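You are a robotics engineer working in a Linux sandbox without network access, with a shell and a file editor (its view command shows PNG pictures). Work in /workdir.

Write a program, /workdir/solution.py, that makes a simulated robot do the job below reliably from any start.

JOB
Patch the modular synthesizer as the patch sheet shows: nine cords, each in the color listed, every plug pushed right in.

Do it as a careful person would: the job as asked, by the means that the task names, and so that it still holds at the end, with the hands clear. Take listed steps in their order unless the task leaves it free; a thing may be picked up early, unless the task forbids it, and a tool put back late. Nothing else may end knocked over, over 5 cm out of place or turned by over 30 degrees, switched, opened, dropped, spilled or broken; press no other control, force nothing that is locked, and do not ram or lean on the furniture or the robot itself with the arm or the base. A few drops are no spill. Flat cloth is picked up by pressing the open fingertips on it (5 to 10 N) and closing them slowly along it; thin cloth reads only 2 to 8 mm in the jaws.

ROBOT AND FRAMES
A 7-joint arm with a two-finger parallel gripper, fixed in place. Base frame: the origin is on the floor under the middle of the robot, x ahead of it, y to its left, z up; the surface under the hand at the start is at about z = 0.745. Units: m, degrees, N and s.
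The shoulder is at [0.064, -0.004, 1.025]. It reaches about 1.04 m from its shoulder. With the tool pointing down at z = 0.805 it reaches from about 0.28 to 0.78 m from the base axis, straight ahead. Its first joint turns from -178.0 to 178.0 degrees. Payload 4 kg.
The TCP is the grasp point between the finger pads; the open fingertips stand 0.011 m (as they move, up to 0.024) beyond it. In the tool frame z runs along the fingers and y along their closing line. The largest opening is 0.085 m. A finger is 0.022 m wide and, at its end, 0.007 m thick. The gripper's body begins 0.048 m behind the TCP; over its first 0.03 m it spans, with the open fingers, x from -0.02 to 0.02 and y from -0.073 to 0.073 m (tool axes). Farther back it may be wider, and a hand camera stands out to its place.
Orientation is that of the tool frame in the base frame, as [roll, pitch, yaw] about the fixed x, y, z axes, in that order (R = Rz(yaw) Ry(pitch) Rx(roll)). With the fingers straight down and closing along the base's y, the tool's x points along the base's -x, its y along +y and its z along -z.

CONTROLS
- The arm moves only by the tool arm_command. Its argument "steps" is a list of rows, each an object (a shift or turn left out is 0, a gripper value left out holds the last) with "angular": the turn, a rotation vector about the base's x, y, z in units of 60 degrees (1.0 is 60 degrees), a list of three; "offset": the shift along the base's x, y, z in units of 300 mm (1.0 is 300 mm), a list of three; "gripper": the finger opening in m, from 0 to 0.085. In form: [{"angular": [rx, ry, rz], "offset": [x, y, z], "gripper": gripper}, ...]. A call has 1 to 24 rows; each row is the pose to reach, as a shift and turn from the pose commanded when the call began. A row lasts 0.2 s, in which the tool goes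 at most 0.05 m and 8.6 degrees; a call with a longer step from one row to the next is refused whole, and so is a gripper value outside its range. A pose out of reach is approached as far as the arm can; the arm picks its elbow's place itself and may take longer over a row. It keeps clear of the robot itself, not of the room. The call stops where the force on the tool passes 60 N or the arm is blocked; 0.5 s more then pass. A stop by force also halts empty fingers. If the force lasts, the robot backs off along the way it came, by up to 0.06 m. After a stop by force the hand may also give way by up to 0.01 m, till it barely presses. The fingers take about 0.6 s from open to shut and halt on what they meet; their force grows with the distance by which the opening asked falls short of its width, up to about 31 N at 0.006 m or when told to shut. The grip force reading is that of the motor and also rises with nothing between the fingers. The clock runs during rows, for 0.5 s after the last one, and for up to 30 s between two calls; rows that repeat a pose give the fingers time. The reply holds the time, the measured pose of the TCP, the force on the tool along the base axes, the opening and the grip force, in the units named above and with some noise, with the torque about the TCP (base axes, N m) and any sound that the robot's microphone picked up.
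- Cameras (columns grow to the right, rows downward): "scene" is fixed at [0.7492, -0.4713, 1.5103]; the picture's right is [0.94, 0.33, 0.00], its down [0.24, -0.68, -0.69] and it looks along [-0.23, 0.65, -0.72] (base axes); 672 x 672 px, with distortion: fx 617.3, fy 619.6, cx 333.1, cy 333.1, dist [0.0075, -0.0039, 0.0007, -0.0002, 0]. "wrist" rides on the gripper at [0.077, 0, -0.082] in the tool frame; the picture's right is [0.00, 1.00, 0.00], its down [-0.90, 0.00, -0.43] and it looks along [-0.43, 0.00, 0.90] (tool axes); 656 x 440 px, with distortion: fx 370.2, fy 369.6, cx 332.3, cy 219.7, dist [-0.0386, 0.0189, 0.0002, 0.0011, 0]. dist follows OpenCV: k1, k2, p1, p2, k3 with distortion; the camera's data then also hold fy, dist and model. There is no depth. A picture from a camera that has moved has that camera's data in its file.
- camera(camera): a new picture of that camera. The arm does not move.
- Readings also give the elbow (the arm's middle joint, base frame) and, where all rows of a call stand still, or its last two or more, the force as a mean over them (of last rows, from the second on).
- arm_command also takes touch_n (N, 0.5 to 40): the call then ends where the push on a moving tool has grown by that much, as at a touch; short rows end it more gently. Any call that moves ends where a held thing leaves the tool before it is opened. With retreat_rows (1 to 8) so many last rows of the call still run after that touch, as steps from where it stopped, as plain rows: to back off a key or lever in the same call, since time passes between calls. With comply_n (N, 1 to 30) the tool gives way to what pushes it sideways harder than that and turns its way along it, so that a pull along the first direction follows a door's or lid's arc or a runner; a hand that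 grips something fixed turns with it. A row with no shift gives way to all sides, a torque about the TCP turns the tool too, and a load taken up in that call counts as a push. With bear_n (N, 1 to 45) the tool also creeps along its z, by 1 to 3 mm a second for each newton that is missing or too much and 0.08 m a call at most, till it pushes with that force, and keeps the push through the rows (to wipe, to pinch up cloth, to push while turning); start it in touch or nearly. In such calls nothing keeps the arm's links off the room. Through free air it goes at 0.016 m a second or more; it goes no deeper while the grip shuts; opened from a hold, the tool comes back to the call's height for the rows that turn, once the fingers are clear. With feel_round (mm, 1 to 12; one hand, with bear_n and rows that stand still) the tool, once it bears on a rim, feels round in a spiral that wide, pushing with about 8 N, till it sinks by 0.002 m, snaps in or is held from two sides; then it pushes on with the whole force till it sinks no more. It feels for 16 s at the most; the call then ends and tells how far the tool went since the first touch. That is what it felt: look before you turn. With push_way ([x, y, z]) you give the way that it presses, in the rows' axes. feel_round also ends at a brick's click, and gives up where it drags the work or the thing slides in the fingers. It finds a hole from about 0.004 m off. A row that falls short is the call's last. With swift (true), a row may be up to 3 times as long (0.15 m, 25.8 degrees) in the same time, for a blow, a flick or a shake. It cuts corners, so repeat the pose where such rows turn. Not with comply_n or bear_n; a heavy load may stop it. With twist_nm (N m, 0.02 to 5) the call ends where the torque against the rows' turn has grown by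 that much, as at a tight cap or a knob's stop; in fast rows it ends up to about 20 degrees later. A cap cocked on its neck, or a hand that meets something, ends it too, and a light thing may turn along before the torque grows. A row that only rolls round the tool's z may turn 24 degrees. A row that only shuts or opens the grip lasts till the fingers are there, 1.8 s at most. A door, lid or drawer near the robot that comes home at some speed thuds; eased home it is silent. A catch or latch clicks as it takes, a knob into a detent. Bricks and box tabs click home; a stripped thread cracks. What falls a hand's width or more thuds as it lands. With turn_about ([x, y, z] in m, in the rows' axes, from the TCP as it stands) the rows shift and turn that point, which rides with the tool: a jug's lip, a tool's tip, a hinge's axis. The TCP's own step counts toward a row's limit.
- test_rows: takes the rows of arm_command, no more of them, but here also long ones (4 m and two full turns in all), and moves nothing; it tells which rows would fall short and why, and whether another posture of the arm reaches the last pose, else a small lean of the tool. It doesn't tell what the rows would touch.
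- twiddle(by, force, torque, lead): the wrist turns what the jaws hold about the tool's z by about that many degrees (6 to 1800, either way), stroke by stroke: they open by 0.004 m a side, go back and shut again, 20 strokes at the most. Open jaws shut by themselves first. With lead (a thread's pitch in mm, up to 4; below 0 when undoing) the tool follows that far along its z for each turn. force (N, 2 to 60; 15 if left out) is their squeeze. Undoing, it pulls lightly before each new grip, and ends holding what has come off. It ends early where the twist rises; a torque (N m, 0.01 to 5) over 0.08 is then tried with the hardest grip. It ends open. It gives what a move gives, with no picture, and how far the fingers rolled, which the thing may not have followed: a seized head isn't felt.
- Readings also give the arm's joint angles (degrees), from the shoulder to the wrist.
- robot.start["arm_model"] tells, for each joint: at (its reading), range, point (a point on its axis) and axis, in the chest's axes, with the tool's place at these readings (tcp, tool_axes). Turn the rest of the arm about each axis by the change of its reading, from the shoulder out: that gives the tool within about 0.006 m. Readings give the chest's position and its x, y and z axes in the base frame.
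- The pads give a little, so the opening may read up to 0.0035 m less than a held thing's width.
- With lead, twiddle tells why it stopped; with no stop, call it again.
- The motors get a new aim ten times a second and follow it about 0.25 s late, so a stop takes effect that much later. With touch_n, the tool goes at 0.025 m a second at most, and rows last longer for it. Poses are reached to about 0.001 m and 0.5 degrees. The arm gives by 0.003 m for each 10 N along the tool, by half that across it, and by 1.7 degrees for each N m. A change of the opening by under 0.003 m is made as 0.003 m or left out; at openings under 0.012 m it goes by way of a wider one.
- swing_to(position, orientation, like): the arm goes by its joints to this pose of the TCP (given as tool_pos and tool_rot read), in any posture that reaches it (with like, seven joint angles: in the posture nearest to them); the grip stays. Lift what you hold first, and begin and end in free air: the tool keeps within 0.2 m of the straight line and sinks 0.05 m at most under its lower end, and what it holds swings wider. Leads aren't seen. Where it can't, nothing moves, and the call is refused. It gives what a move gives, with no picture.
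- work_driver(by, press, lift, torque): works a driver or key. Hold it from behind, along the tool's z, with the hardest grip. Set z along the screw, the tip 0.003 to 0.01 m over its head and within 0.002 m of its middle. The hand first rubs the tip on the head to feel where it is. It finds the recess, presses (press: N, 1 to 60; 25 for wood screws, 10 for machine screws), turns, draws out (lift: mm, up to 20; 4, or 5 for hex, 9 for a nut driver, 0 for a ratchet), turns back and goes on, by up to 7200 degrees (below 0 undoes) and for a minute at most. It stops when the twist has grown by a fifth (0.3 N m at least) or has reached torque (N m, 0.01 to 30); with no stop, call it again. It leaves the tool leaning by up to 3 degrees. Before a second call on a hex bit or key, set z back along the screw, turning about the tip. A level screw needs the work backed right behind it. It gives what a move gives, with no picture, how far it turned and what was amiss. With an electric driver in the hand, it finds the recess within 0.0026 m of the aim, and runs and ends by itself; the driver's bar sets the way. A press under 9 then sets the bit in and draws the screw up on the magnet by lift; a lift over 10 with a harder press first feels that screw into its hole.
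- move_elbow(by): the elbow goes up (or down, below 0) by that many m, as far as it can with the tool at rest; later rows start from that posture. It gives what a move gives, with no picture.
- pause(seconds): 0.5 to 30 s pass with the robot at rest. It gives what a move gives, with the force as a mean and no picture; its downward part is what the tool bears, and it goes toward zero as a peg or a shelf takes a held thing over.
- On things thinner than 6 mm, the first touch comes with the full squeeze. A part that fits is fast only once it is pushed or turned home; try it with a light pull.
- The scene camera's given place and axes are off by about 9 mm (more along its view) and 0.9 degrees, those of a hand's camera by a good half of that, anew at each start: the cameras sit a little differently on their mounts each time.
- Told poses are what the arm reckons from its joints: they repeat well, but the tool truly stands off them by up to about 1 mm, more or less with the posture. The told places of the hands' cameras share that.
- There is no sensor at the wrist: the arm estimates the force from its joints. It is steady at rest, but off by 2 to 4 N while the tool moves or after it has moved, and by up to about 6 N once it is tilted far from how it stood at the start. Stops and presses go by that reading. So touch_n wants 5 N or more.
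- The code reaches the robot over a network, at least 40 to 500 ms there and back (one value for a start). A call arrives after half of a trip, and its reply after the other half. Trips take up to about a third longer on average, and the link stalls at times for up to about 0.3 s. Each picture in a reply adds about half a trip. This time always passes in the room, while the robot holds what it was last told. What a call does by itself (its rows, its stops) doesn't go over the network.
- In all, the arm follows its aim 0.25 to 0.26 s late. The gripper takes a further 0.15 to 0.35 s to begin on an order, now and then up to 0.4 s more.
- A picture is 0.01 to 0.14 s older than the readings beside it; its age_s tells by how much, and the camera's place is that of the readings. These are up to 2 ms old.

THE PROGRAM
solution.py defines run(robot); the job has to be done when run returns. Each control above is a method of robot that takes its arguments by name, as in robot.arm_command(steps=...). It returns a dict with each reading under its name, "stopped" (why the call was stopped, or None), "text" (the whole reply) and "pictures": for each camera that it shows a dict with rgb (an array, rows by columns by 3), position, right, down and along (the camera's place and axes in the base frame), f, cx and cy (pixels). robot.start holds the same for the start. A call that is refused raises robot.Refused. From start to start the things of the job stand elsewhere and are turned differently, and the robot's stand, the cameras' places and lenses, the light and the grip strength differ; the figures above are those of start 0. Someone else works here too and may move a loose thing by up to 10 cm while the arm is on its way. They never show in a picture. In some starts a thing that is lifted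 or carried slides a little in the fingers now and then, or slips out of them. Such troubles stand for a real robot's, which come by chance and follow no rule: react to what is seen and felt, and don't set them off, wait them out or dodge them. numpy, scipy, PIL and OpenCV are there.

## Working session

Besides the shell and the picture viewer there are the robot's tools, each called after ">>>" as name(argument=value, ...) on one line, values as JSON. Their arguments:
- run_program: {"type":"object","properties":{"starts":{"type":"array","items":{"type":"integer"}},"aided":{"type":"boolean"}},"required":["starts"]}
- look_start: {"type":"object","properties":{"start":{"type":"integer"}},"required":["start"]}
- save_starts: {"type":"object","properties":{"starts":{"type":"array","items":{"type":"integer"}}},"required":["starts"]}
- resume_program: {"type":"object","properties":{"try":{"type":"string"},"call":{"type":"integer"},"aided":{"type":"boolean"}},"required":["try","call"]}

Start 0 reads:
time: 0.0
tool_pos: [0.3352, 0.3147, 1.0835]
tool_rot: [-180.0, 0.0, 180.0]
wrist_force: [0.0, 0.0, 0.0]
ft_torque: [0.0, 0.0, 0.0]
finger_gap: 0.0852
gripper_force: 0.0
joint angles: [46.6, 14.7, -2.7, 82.4, 0.7, 82.9, 130.7]
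elbow: [0.1369, 0.0739, 1.4319]
chest position: [0.0002, 0.0, 1.0247]
chest axes: [[1.0, 0.0004, 0.0], [-0.0004, 1.0, 0.0], [0.0, 0.0, 1.0]]
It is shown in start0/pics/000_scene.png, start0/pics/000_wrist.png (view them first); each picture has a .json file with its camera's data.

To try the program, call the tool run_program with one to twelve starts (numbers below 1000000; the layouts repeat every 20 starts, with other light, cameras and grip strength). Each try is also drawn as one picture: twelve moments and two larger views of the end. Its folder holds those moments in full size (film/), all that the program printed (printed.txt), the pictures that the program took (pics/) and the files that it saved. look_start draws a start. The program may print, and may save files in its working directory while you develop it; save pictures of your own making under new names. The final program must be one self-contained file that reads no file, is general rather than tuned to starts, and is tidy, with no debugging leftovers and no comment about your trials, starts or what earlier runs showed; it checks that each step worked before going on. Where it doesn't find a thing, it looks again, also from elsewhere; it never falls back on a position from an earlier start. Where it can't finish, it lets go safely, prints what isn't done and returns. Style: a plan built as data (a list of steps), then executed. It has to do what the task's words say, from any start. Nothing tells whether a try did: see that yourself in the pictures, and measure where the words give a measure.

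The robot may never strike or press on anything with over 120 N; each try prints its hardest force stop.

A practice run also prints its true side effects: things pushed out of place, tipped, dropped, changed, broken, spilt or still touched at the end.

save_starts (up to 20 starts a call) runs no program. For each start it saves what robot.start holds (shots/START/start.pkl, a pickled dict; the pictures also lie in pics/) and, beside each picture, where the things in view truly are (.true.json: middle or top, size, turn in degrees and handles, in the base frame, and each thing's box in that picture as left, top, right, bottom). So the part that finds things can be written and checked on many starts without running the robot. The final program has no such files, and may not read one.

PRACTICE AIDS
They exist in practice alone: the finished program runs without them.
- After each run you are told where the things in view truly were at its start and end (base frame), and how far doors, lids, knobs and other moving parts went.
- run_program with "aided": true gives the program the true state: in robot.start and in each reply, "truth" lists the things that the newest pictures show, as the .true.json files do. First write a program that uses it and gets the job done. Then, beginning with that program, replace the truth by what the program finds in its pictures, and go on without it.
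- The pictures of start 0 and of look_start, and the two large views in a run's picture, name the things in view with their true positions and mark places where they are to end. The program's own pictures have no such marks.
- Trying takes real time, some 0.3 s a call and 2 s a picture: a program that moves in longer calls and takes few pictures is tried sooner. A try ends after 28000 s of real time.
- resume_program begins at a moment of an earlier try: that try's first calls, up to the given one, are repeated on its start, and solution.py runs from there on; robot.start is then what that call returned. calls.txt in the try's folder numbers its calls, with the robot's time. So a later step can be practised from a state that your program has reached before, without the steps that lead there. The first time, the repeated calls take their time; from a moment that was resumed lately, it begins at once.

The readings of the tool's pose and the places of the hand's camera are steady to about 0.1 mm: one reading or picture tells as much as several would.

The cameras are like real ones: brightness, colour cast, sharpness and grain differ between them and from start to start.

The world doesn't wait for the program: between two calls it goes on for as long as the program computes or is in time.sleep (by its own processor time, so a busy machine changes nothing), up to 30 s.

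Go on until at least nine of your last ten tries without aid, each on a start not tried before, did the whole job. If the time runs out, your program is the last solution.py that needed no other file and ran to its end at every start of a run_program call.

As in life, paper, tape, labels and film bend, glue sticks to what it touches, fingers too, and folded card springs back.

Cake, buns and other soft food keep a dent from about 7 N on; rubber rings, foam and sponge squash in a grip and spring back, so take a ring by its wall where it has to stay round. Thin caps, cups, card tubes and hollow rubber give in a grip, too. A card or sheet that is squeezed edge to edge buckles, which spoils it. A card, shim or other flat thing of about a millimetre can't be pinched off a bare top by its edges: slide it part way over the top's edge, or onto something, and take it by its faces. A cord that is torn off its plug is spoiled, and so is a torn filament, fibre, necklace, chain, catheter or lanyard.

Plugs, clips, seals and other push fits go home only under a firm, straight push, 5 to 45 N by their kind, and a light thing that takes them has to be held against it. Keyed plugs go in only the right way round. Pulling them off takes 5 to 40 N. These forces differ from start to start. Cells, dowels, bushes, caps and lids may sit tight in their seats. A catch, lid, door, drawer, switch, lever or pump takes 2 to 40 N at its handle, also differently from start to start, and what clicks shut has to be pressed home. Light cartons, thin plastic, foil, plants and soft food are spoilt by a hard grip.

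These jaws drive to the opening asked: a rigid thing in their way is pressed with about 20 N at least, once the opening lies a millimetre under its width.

```bash
cd /workdir; ls -laR . | head -50; cat start0/pics/*.json; nproc; free -g; python3 -c "import cv2, scipy, numpy; print(cv2.__version__, scipy.__version__, numpy.__version__)"; pip list 2>/dev/null
```

```text
.:
total 16
drwxr-xr-x  4 agent agent 4096 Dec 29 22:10 .
drwxr-xr-x 22 root  root  4096 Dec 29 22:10 ..
drwxr-xr-x  2 agent agent 4096 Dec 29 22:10 pics
drwxr-xr-x  3 agent agent 4096 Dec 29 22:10 start0

./pics:
total 8
drwxr-xr-x 2 agent agent 4096 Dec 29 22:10 .
drwxr-xr-x 4 agent agent 4096 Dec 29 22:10 ..

./start0:
total 12
drwxr-xr-x 3 agent agent 4096 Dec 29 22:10 .
drwxr-xr-x 4 agent agent 4096 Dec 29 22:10 ..
drwxr-xr-x 2 agent agent 4096 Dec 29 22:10 pics

./start0/pics:
total 1100
drwxr-xr-x 2 agent agent   4096 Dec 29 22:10 .
drwxr-xr-x 3 agent agent   4096 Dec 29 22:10 ..
-rw-r--r-- 1 agent agent    277 Jan  1  1970 000_scene.json
-rw-r--r-- 1 agent agent 683902 Jan  1  1970 000_scene.png
-rw-r--r-- 1 agent agent    271 Jan  1  1970 000_wrist.json
-rw-r--r-- 1 agent agent 424669 Jan  1  1970 000_wrist.png
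{"position": [0.7492, -0.4713, 1.5103], "right": [0.9423, 0.3348, 0.0], "down": [0.2419, -0.6809, -0.6912], "along": [-0.2314, 0.6513, -0.7226], "f": 617.3, "cx": 333.1, "cy": 333.1, "fy": 619.6, "dist": [0.0075, -0.0039, 0.0007, -0.0002, 0], "model": "radial", "age_s": 0.113}{"position": [0.2584, 0.315, 1.1645], "right": [-0.0016, 1.0, 0.0003], "down": [0.9032, 0.0012, 0.4293], "along": [0.4293, 0.001, -0.9032], "f": 370.2, "cx": 332.3, "cy": 219.7, "fy": 369.6, "dist": [-0.0386, 0.0189, 0.0002, 0.0011, 0], "model": "radial", "age_s": 0.132}2
               total        used        free      shared  buff/cache   available
Mem:               3           0           3           0           0           3
Swap:              0           0           0
4.12.0 1.16.1 2.3.5
```

View /workdir/start0/pics/000_scene.png

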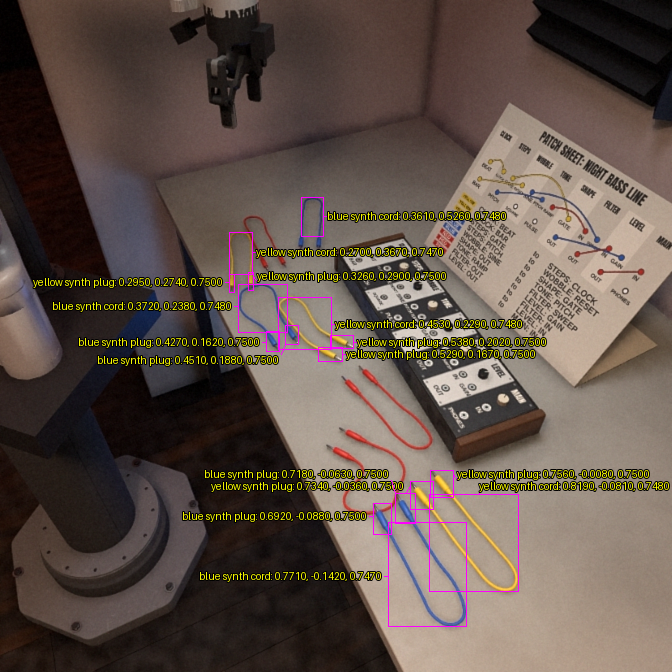

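View /workdir/start0/pics/000_wrist.png

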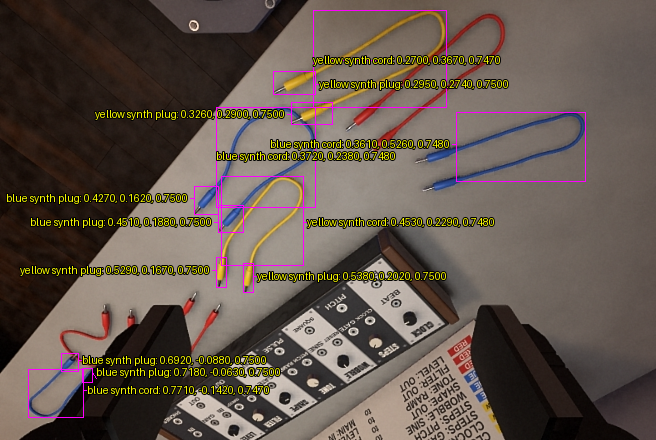

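>>> save_starts(starts=[0,1,2,3,4,5,6,7,8,9,10,11,12,13,14,15,16,17,18,19])

```text
shots/0: start.pkl, pics/000_scene.true.json, pics/000_wrist.true.json
shots/1: start.pkl, pics/000_scene.true.json, pics/000_wrist.true.json
shots/2: start.pkl, pics/000_scene.true.json, pics/000_wrist.true.json
shots/3: start.pkl, pics/000_scene.true.json, pics/000_wrist.true.json
shots/4: start.pkl, pics/000_scene.true.json, pics/000_wrist.true.json
shots/5: start.pkl, pics/000_scene.true.json, pics/000_wrist.true.json
shots/6: start.pkl, pics/000_scene.true.json, pics/000_wrist.true.json
shots/7: start.pkl, pics/000_scene.true.json, pics/000_wrist.true.json
shots/8: start.pkl, pics/000_scene.true.json, pics/000_wrist.true.json
shots/9: start.pkl, pics/000_scene.true.json, pics/000_wrist.true.json
shots/10: start.pkl, pics/000_scene.true.json, pics/000_wrist.true.json
shots/11: start.pkl, pics/000_scene.true.json, pics/000_wrist.true.json
shots/12: start.pkl, pics/000_scene.true.json, pics/000_wrist.true.json
shots/13: start.pkl, pics/000_scene.true.json, pics/000_wrist.true.json
shots/14: start.pkl, pics/000_scene.true.json, pics/000_wrist.true.json
shots/15: start.pkl, pics/000_scene.true.json, pics/000_wrist.true.json
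shots/16: start.pkl, pics/000_scene.true.json, pics/000_wrist.true.json
shots/17: start.pkl, pics/000_scene.true.json, pics/000_wrist.true.json
shots/18: start.pkl, pics/000_scene.true.json, pics/000_wrist.true.json
shots/19: start.pkl, pics/000_scene.true.json, pics/000_wrist.true.json
```

```bash
cd /workdir; ls -la shots/0 shots/0/pics; cat shots/0/pics/000_scene.true.json | head -c 6000; echo; python3 -c "
import pickle
s=pickle.load(open('shots/0/start.pkl','rb'))
for k,v in s.items():
    if k=='pictures':
        for c,p in v.items(): print(c,{a:(b if a!='rgb' else b.shape) for a,b in p.items()})
    else: print(k,':',v)
"
```

```text
shots/0:
total 2184
drwxr-xr-x  3 agent agent    4096 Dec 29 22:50 .
drwxr-xr-x 22 agent agent    4096 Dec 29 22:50 ..
drwxr-xr-x  2 agent agent    4096 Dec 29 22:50 pics
-rw-r--r--  1 agent agent 2223585 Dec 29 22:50 start.pkl

shots/0/pics:
total 1108
drwxr-xr-x 2 agent agent   4096 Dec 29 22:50 .
drwxr-xr-x 3 agent agent   4096 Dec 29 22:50 ..
-rw-r--r-- 1 agent agent    277 Jan  1  1970 000_scene.json
-rw-r--r-- 1 agent agent 690482 Jan  1  1970 000_scene.png
-rw-r--r-- 1 agent agent   3074 Jan  1  1970 000_scene.true.json
-rw-r--r-- 1 agent agent    271 Jan  1  1970 000_wrist.json
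-rw-r--r-- 1 agent agent 416017 Jan  1  1970 000_wrist.png
-rw-r--r-- 1 agent agent   2978 Jan  1  1970 000_wrist.true.json
{"time_s": 0.0, "things": [{"name": "yellow synth cord", "centre": [0.27, 0.367, 0.747], "corners": [[0.255, 0.425, 0.747], [0.23, 0.414, 0.747], [0.286, 0.294, 0.75], [0.317, 0.31, 0.749]], "top_z": 0.75, "box": [229, 232, 252, 274]}, {"name": "yellow synth plug", "centre": [0.295, 0.274, 0.75], "size": [0.009, 0.009, 0.047], "yaw": 25.0, "tilt": 90, "foot_top_z": [0.745, 0.754], "box": [229, 274, 234, 292]}, {"name": "yellow synth plug", "centre": [0.326, 0.29, 0.75], "size": [0.009, 0.009, 0.047], "yaw": 112.0, "tilt": 92, "foot_top_z": [0.745, 0.755], "box": [248, 272, 253, 290]}, {"name": "yellow synth cord", "centre": [0.453, 0.229, 0.748], "corners": [[0.518, 0.207, 0.75], [0.415, 0.277, 0.747], [0.4, 0.255, 0.747], [0.508, 0.173, 0.75]], "top_z": 0.75, "box": [278, 297, 331, 349]}, {"name": "yellow synth plug", "centre": [0.529, 0.167, 0.75], "size": [0.009, 0.009, 0.047], "yaw": 75.0, "tilt": 90, "foot_top_z": [0.745, 0.754], "box": [318, 347, 342, 361]}, {"name": "yellow synth plug", "centre": [0.538, 0.202, 0.75], "size": [0.009, 0.009, 0.047], "yaw": -106.0, "tilt": 90, "foot_top_z": [0.745, 0.754], "box": [330, 335, 353, 348]}, {"name": "yellow synth cord", "centre": [0.819, -0.081, 0.748], "corners": [[0.875, -0.107, 0.747], [0.773, -0.022, 0.75], [0.75, -0.05, 0.75], [0.859, -0.129, 0.747]], "top_z": 0.75, "box": [429, 494, 518, 591]}, {"name": "yellow synth plug", "centre": [0.734, -0.036, 0.75], "size": [0.009, 0.009, 0.047], "yaw": 52.0, "tilt": 90, "foot_top_z": [0.745, 0.754], "box": [410, 481, 433, 509]}, {"name": "yellow synth plug", "centre": [0.756, -0.008, 0.75], "size": [0.009, 0.009, 0.047], "yaw": -132.0, "tilt": 90, "foot_top_z":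 [0.745, 0.754], "box": [430, 470, 453, 497]}, {"name": "blue synth cord", "centre": [0.372, 0.238, 0.748], "corners": [[0.36, 0.292, 0.747], [0.322, 0.264, 0.747], [0.411, 0.177, 0.75], [0.436, 0.203, 0.75]], "top_z": 0.75, "box": [238, 284, 287, 332]}, {"name": "blue synth plug", "centre": [0.427, 0.162, 0.75], "size": [0.009, 0.009, 0.047], "yaw": -133.0, "tilt": 90, "foot_top_z": [0.745, 0.754], "box": [266, 331, 279, 351]}, {"name": "blue synth plug", "centre": [0.451, 0.188, 0.75], "size": [0.009, 0.009, 0.047], "yaw": 45.0, "tilt": 90, "foot_top_z": [0.745, 0.754], "box": [285, 325, 298, 344]}, {"name": "blue synth cord", "centre": [0.771, -0.142, 0.747], "corners": [[0.822, -0.174, 0.747], [0.733, -0.078, 0.75], [0.707, -0.104, 0.749], [0.803, -0.192, 0.747]], "top_z": 0.75, "box": [388, 522, 466, 626]}, {"name": "blue synth plug", "centre": [0.692, -0.088, 0.75], "size": [0.009, 0.009, 0.047], "yaw": 132.0, "tilt": 92, "foot_top_z": [0.745, 0.756], "box": [373, 503, 391, 534]}, {"name": "blue synth plug", "centre": [0.718, -0.063, 0.75], "size": [0.009, 0.009, 0.047], "yaw": 120.0, "tilt": 91, "foot_top_z": [0.745, 0.755], "box": [395, 493, 415, 523]}, {"name": "blue synth cord", "centre": [0.361, 0.526, 0.748], "corners": [[0.353, 0.59, 0.747], [0.329, 0.583, 0.747], [0.367, 0.451, 0.75], [0.401, 0.462, 0.75]], "top_z": 0.75, "box": [301, 197, 323, 236]}]}
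stopped : None
text : time: 0.0
tool_pos: [0.3352, 0.3147, 1.0835]
tool_rot: [-180.0, 0.0, 180.0]
wrist_force: [0.0, 0.0, 0.0]
ft_torque: [0.0, 0.0, 0.0]
finger_gap: 0.0852
gripper_force: 0.0
joint angles: [46.6, 14.7, -2.7, 82.4, 0.7, 82.9, 130.7]
elbow: [0.1369, 0.0739, 1.4319]
chest position: [0.0002, 0.0, 1.0247]
chest axes: [[1.0, 0.0004, 0.0], [-0.0004, 1.0, 0.0], [0.0, 0.0, 1.0]]
time : 0.0
tool_pos : [0.3352, 0.3147, 1.0835]
tool_rot : [-180.0, 0.0, 180.0]
wrist_force : [0.0, 0.0, 0.0]
ft_torque : [0.0, 0.0, 0.0]
finger_gap : 0.0852
gripper_force : 0.0
joint angles : [46.6, 14.7, -2.7, 82.4, 0.7, 82.9, 130.7]
elbow : [0.1369, 0.0739, 1.4319]
chest position : [0.0002, 0.0, 1.0247]
chest axes : [[1.0, 0.0004, 0.0], [-0.0004, 1.0, 0.0], [0.0, 0.0, 1.0]]
scene {'position': array([ 0.7492, -0.4713,  1.5103]), 'right': array([0.9423, 0.3348, 0.    ]), 'down': array([ 0.2419, -0.6809, -0.6912]), 'along': array([-0.2314,  0.6513, -0.7226]), 'f': 617.3, 'cx': 333.1, 'cy': 333.1, 'fy': 619.6, 'dist': array([ 0.0075, -0.0039,  0.0007, -0.0002,  0.    ]), 'model': 'radial', 'age_s': 0.113, 'rgb': (672, 672, 3)}
wrist {'position': array([0.2584, 0.315 , 1.1645]), 'right': array([-1.6e-03,  1.0e+00,  3.0e-04]), 'down': array([0.9032, 0.0012, 0.4293]), 'along': array([ 0.4293,  0.001 , -0.9032]), 'f': 370.2, 'cx': 332.3, 'cy': 219.7, 'fy': 369.6, 'dist': array([-0.0386,  0.0189,  0.0002,  0.0011,  0.    ]), 'model': 'radial', 'age_s': 0.132, 'rgb': (440, 656, 3)}
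arm_model : {'at': [46.65, 14.7, -2.67, 82.44, 0.68, 82.88, 130.68], 'range': [[-175.0, 175.0], [-126.0, 126.0], [-175.0, 175.0], [2.0, 145.0], [-175.0, 175.0], [-117.0, 117.0], [-175.0, 175.0]], 'point': [[0.06, 0.0, -0.1284], [0.0639, -0.0037, 0.0], [0.1052, 0.0307, 0.2035], [0.137, 0.0737, 0.4071], [0.267, 0.2347, 0.3813], [0.3354, 0.3145, 0.3682], [0.3353, 0.3146, 0.2007]], 'axis': [[0.0, 0.0, 1.0], [-0.7271, 0.6865, 0.0], [-0.1742, -0.1845, -0.9673], [-0.7572, 0.6531, 0.0118], [-0.6469, -0.7524, 0.124], [-0.7582, 0.652, 0.0], [0.0, -0.0001, 1.0]], 'slides': [False, False, False, False, False, False, False], 'tcp': [0.3353, 0.3146, 0.0587], 'tool_axes': [[-1.0, 0.0001, 0.0], [0.0001, 1.0, 0.0001], [0.0, 0.0001, -1.0]]}
```

```bash
cd /workdir; mkdir -p v; python3 -c "
import pickle,cv2,numpy as np
for g in range(5):
    ims=[]
    for i in range(4*g,4*g+4):
        s=pickle.load(open(f'shots/{i}/start.pkl','rb'))
        im=s['pictures']['scene']['rgb'][:,:,::-1].copy()
        cv2.putText(im,str(i),(10,30),0,1,(0,255,0),2)
        ims.append(im)
        print(i,s['tool_pos'],s['tool_rot'],s['pictures']['scene']['position'],s['pictures']['scene']['along'],s['pictures']['scene']['f'],s['pictures']['scene']['rgb'].shape,s['pictures']['wrist']['f'],s['pictures']['wrist']['rgb'].shape,s['chest position'])
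    cv2.imwrite(f'v/g{g}.png',np.vstack([np.hstack(ims[:2]),np.hstack(ims[2:])]))
"
```

```text
0 [0.3352, 0.3147, 1.0835] [-180.0, 0.0, 180.0] [ 0.7492 -0.4713  1.5103] [-0.2314  0.6513 -0.7226] 617.3 (672, 672, 3) 370.2 (440, 656, 3) [0.0002, 0.0, 1.0247]
1 [0.4444, 0.0787, 1.0942] [-180.0, 0.0, 180.0] [ 1.0006 -0.3291  1.5098] [-0.4142  0.5805 -0.701 ] 669.7 (672, 672, 3) 370.2 (440, 656, 3) [-0.0, 0.0001, 1.0248]
2 [0.4818, 0.2511, 1.0194] [-180.0, 0.0, 180.0] [ 0.4741 -0.5495  1.5384] [ 0.0146  0.7053 -0.7087] 697.1 (672, 672, 3) 370.2 (440, 656, 3) [-0.0002, -0.0, 1.0248]
3 [0.3906, -0.2424, 1.1043] [180.0, 0.1, -179.9] [-0.399  -0.6363  1.5848] [ 0.6008  0.2192 -0.7688] 618.3 (672, 672, 3) 370.2 (440, 656, 3) [0.0001, 0.0, 1.0247]
4 [0.4583, -0.0371, 1.1103] [-179.9, 0.1, -179.9] [-0.1033  0.458   1.5779] [ 0.6137 -0.119  -0.7806] 676.4 (672, 672, 3) 370.2 (440, 656, 3) [-0.0001, -0.0001, 1.0248]
5 [0.3548, 0.2924, 1.0572] [-180.0, 0.0, -180.0] [ 0.5844 -0.463   1.4449] [-0.1558  0.7389 -0.6555] 575.4 (672, 672, 3) 370.2 (440, 656, 3) [-0.0001, -0.0001, 1.0247]
6 [0.3156, 0.3345, 1.0078] [-180.0, 0.0, 179.9] [ 0.5855 -0.5146  1.5763] [-0.0691  0.6724 -0.7369] 712.4 (672, 672, 3) 370.2 (440, 656, 3) [0.0, 0.0001, 1.0248]
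7 [0.486, 0.2431, 1.0735] [-179.8, 0.1, -179.9] [ 0.4778 -0.8185  1.6233] [-0.0302  0.8143 -0.5796] 897.9 (672, 672, 3) 370.2 (440, 656, 3) [-0.0001, 0.0001, 1.0248]
8 [0.5384, 0.0718, 1.0104] [-179.9, 0.0, -179.9] [ 1.077  -0.4256  1.1274] [-0.5443  0.7671 -0.3397] 686.5 (672, 672, 3) 370.2 (440, 656, 3) [0.0, 0.0, 1.0248]
9 [0.4407, 0.2924, 1.0937] [180.0, 0.0, 179.8] [ 0.708  -0.7661  1.8578] [-0.1241  0.6601 -0.7408] 897.9 (672, 672, 3) 370.2 (440, 656, 3) [-0.0001, 0.0001, 1.0247]
10 [0.4595, 0.0274, 1.0169] [179.9, 0.1, 179.9] [-0.2133  0.4986  1.4764] [ 0.7207 -0.1494 -0.677 ] 707.0 (672, 672, 3) 370.2 (440, 656, 3) [-0.0001, -0.0001, 1.0248]
11 [0.2485, 0.3876, 1.022] [179.9, 0.0, 179.9] [ 0.5151 -0.3555  1.6661] [-0.1132  0.58   -0.8067] 689.8 (672, 672, 3) 370.2 (440, 656, 3) [0.0001, 0.0, 1.0248]
12 [0.3047, 0.3446, 1.0569] [-180.0, 0.0, -180.0] [ 0.5678 -0.4846  1.5571] [-0.1052  0.6889 -0.7172] 583.0 (672, 672, 3) 370.2 (440, 656, 3) [0.0001, -0.0, 1.0249]
13 [0.4867, -0.1721, 1.0547] [-180.0, 0.1, -180.0] [-0.1705  0.5937  1.7007] [ 0.5962 -0.4785 -0.6447] 897.9 (672, 672, 3) 370.2 (440, 656, 3) [-0.0, -0.0, 1.0248]
14 [0.3024, 0.3463, 1.0553] [180.0, 0.0, 180.0] [ 0.4546 -0.2674  1.6729] [-0.0801  0.5289 -0.8449] 699.8 (672, 672, 3) 370.2 (440, 656, 3) [0.0001, -0.0002, 1.0248]
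15 [0.5042, 0.0609, 1.0242] [179.9, 0.0, -180.0] [-0.2017  0.3081  1.5055] [ 0.7291  0.0309 -0.6837] 700.3 (672, 672, 3) 370.2 (440, 656, 3) [0.0, 0.0, 1.025]
16 [0.3432, 0.2846, 1.0773] [-179.9, -0.1, 180.0] [ 0.8257 -0.2155  1.6476] [-0.2928  0.4817 -0.826 ] 611.1 (672, 672, 3) 370.2 (440, 656, 3) [0.0001, -0.0001, 1.0249]
17 [0.2954, 0.3027, 1.0161] [-180.0, 0.0, -179.9] [ 0.9246 -0.281   1.4315] [-0.4326  0.6072 -0.6664] 633.9 (672, 672, 3) 370.2 (440, 656, 3) [0.0001, -0.0, 1.0249]
18 [0.1567, 0.4322, 1.0173] [180.0, 0.0, 180.0] [ 0.7947 -0.4377  1.3926] [-0.3203  0.7235 -0.6115] 604.3 (672, 672, 3) 370.2 (440, 656, 3) [0.0001, -0.0001, 1.0248]
19 [0.3191, 0.3313, 1.0558] [-179.9, 0.0, -179.7] [ 0.575  -0.5026  1.6254] [-0.1115  0.6216 -0.7754] 624.4 (672, 672, 3) 370.2 (440, 656, 3) [-0.0002, 0.0001, 1.0248]
```

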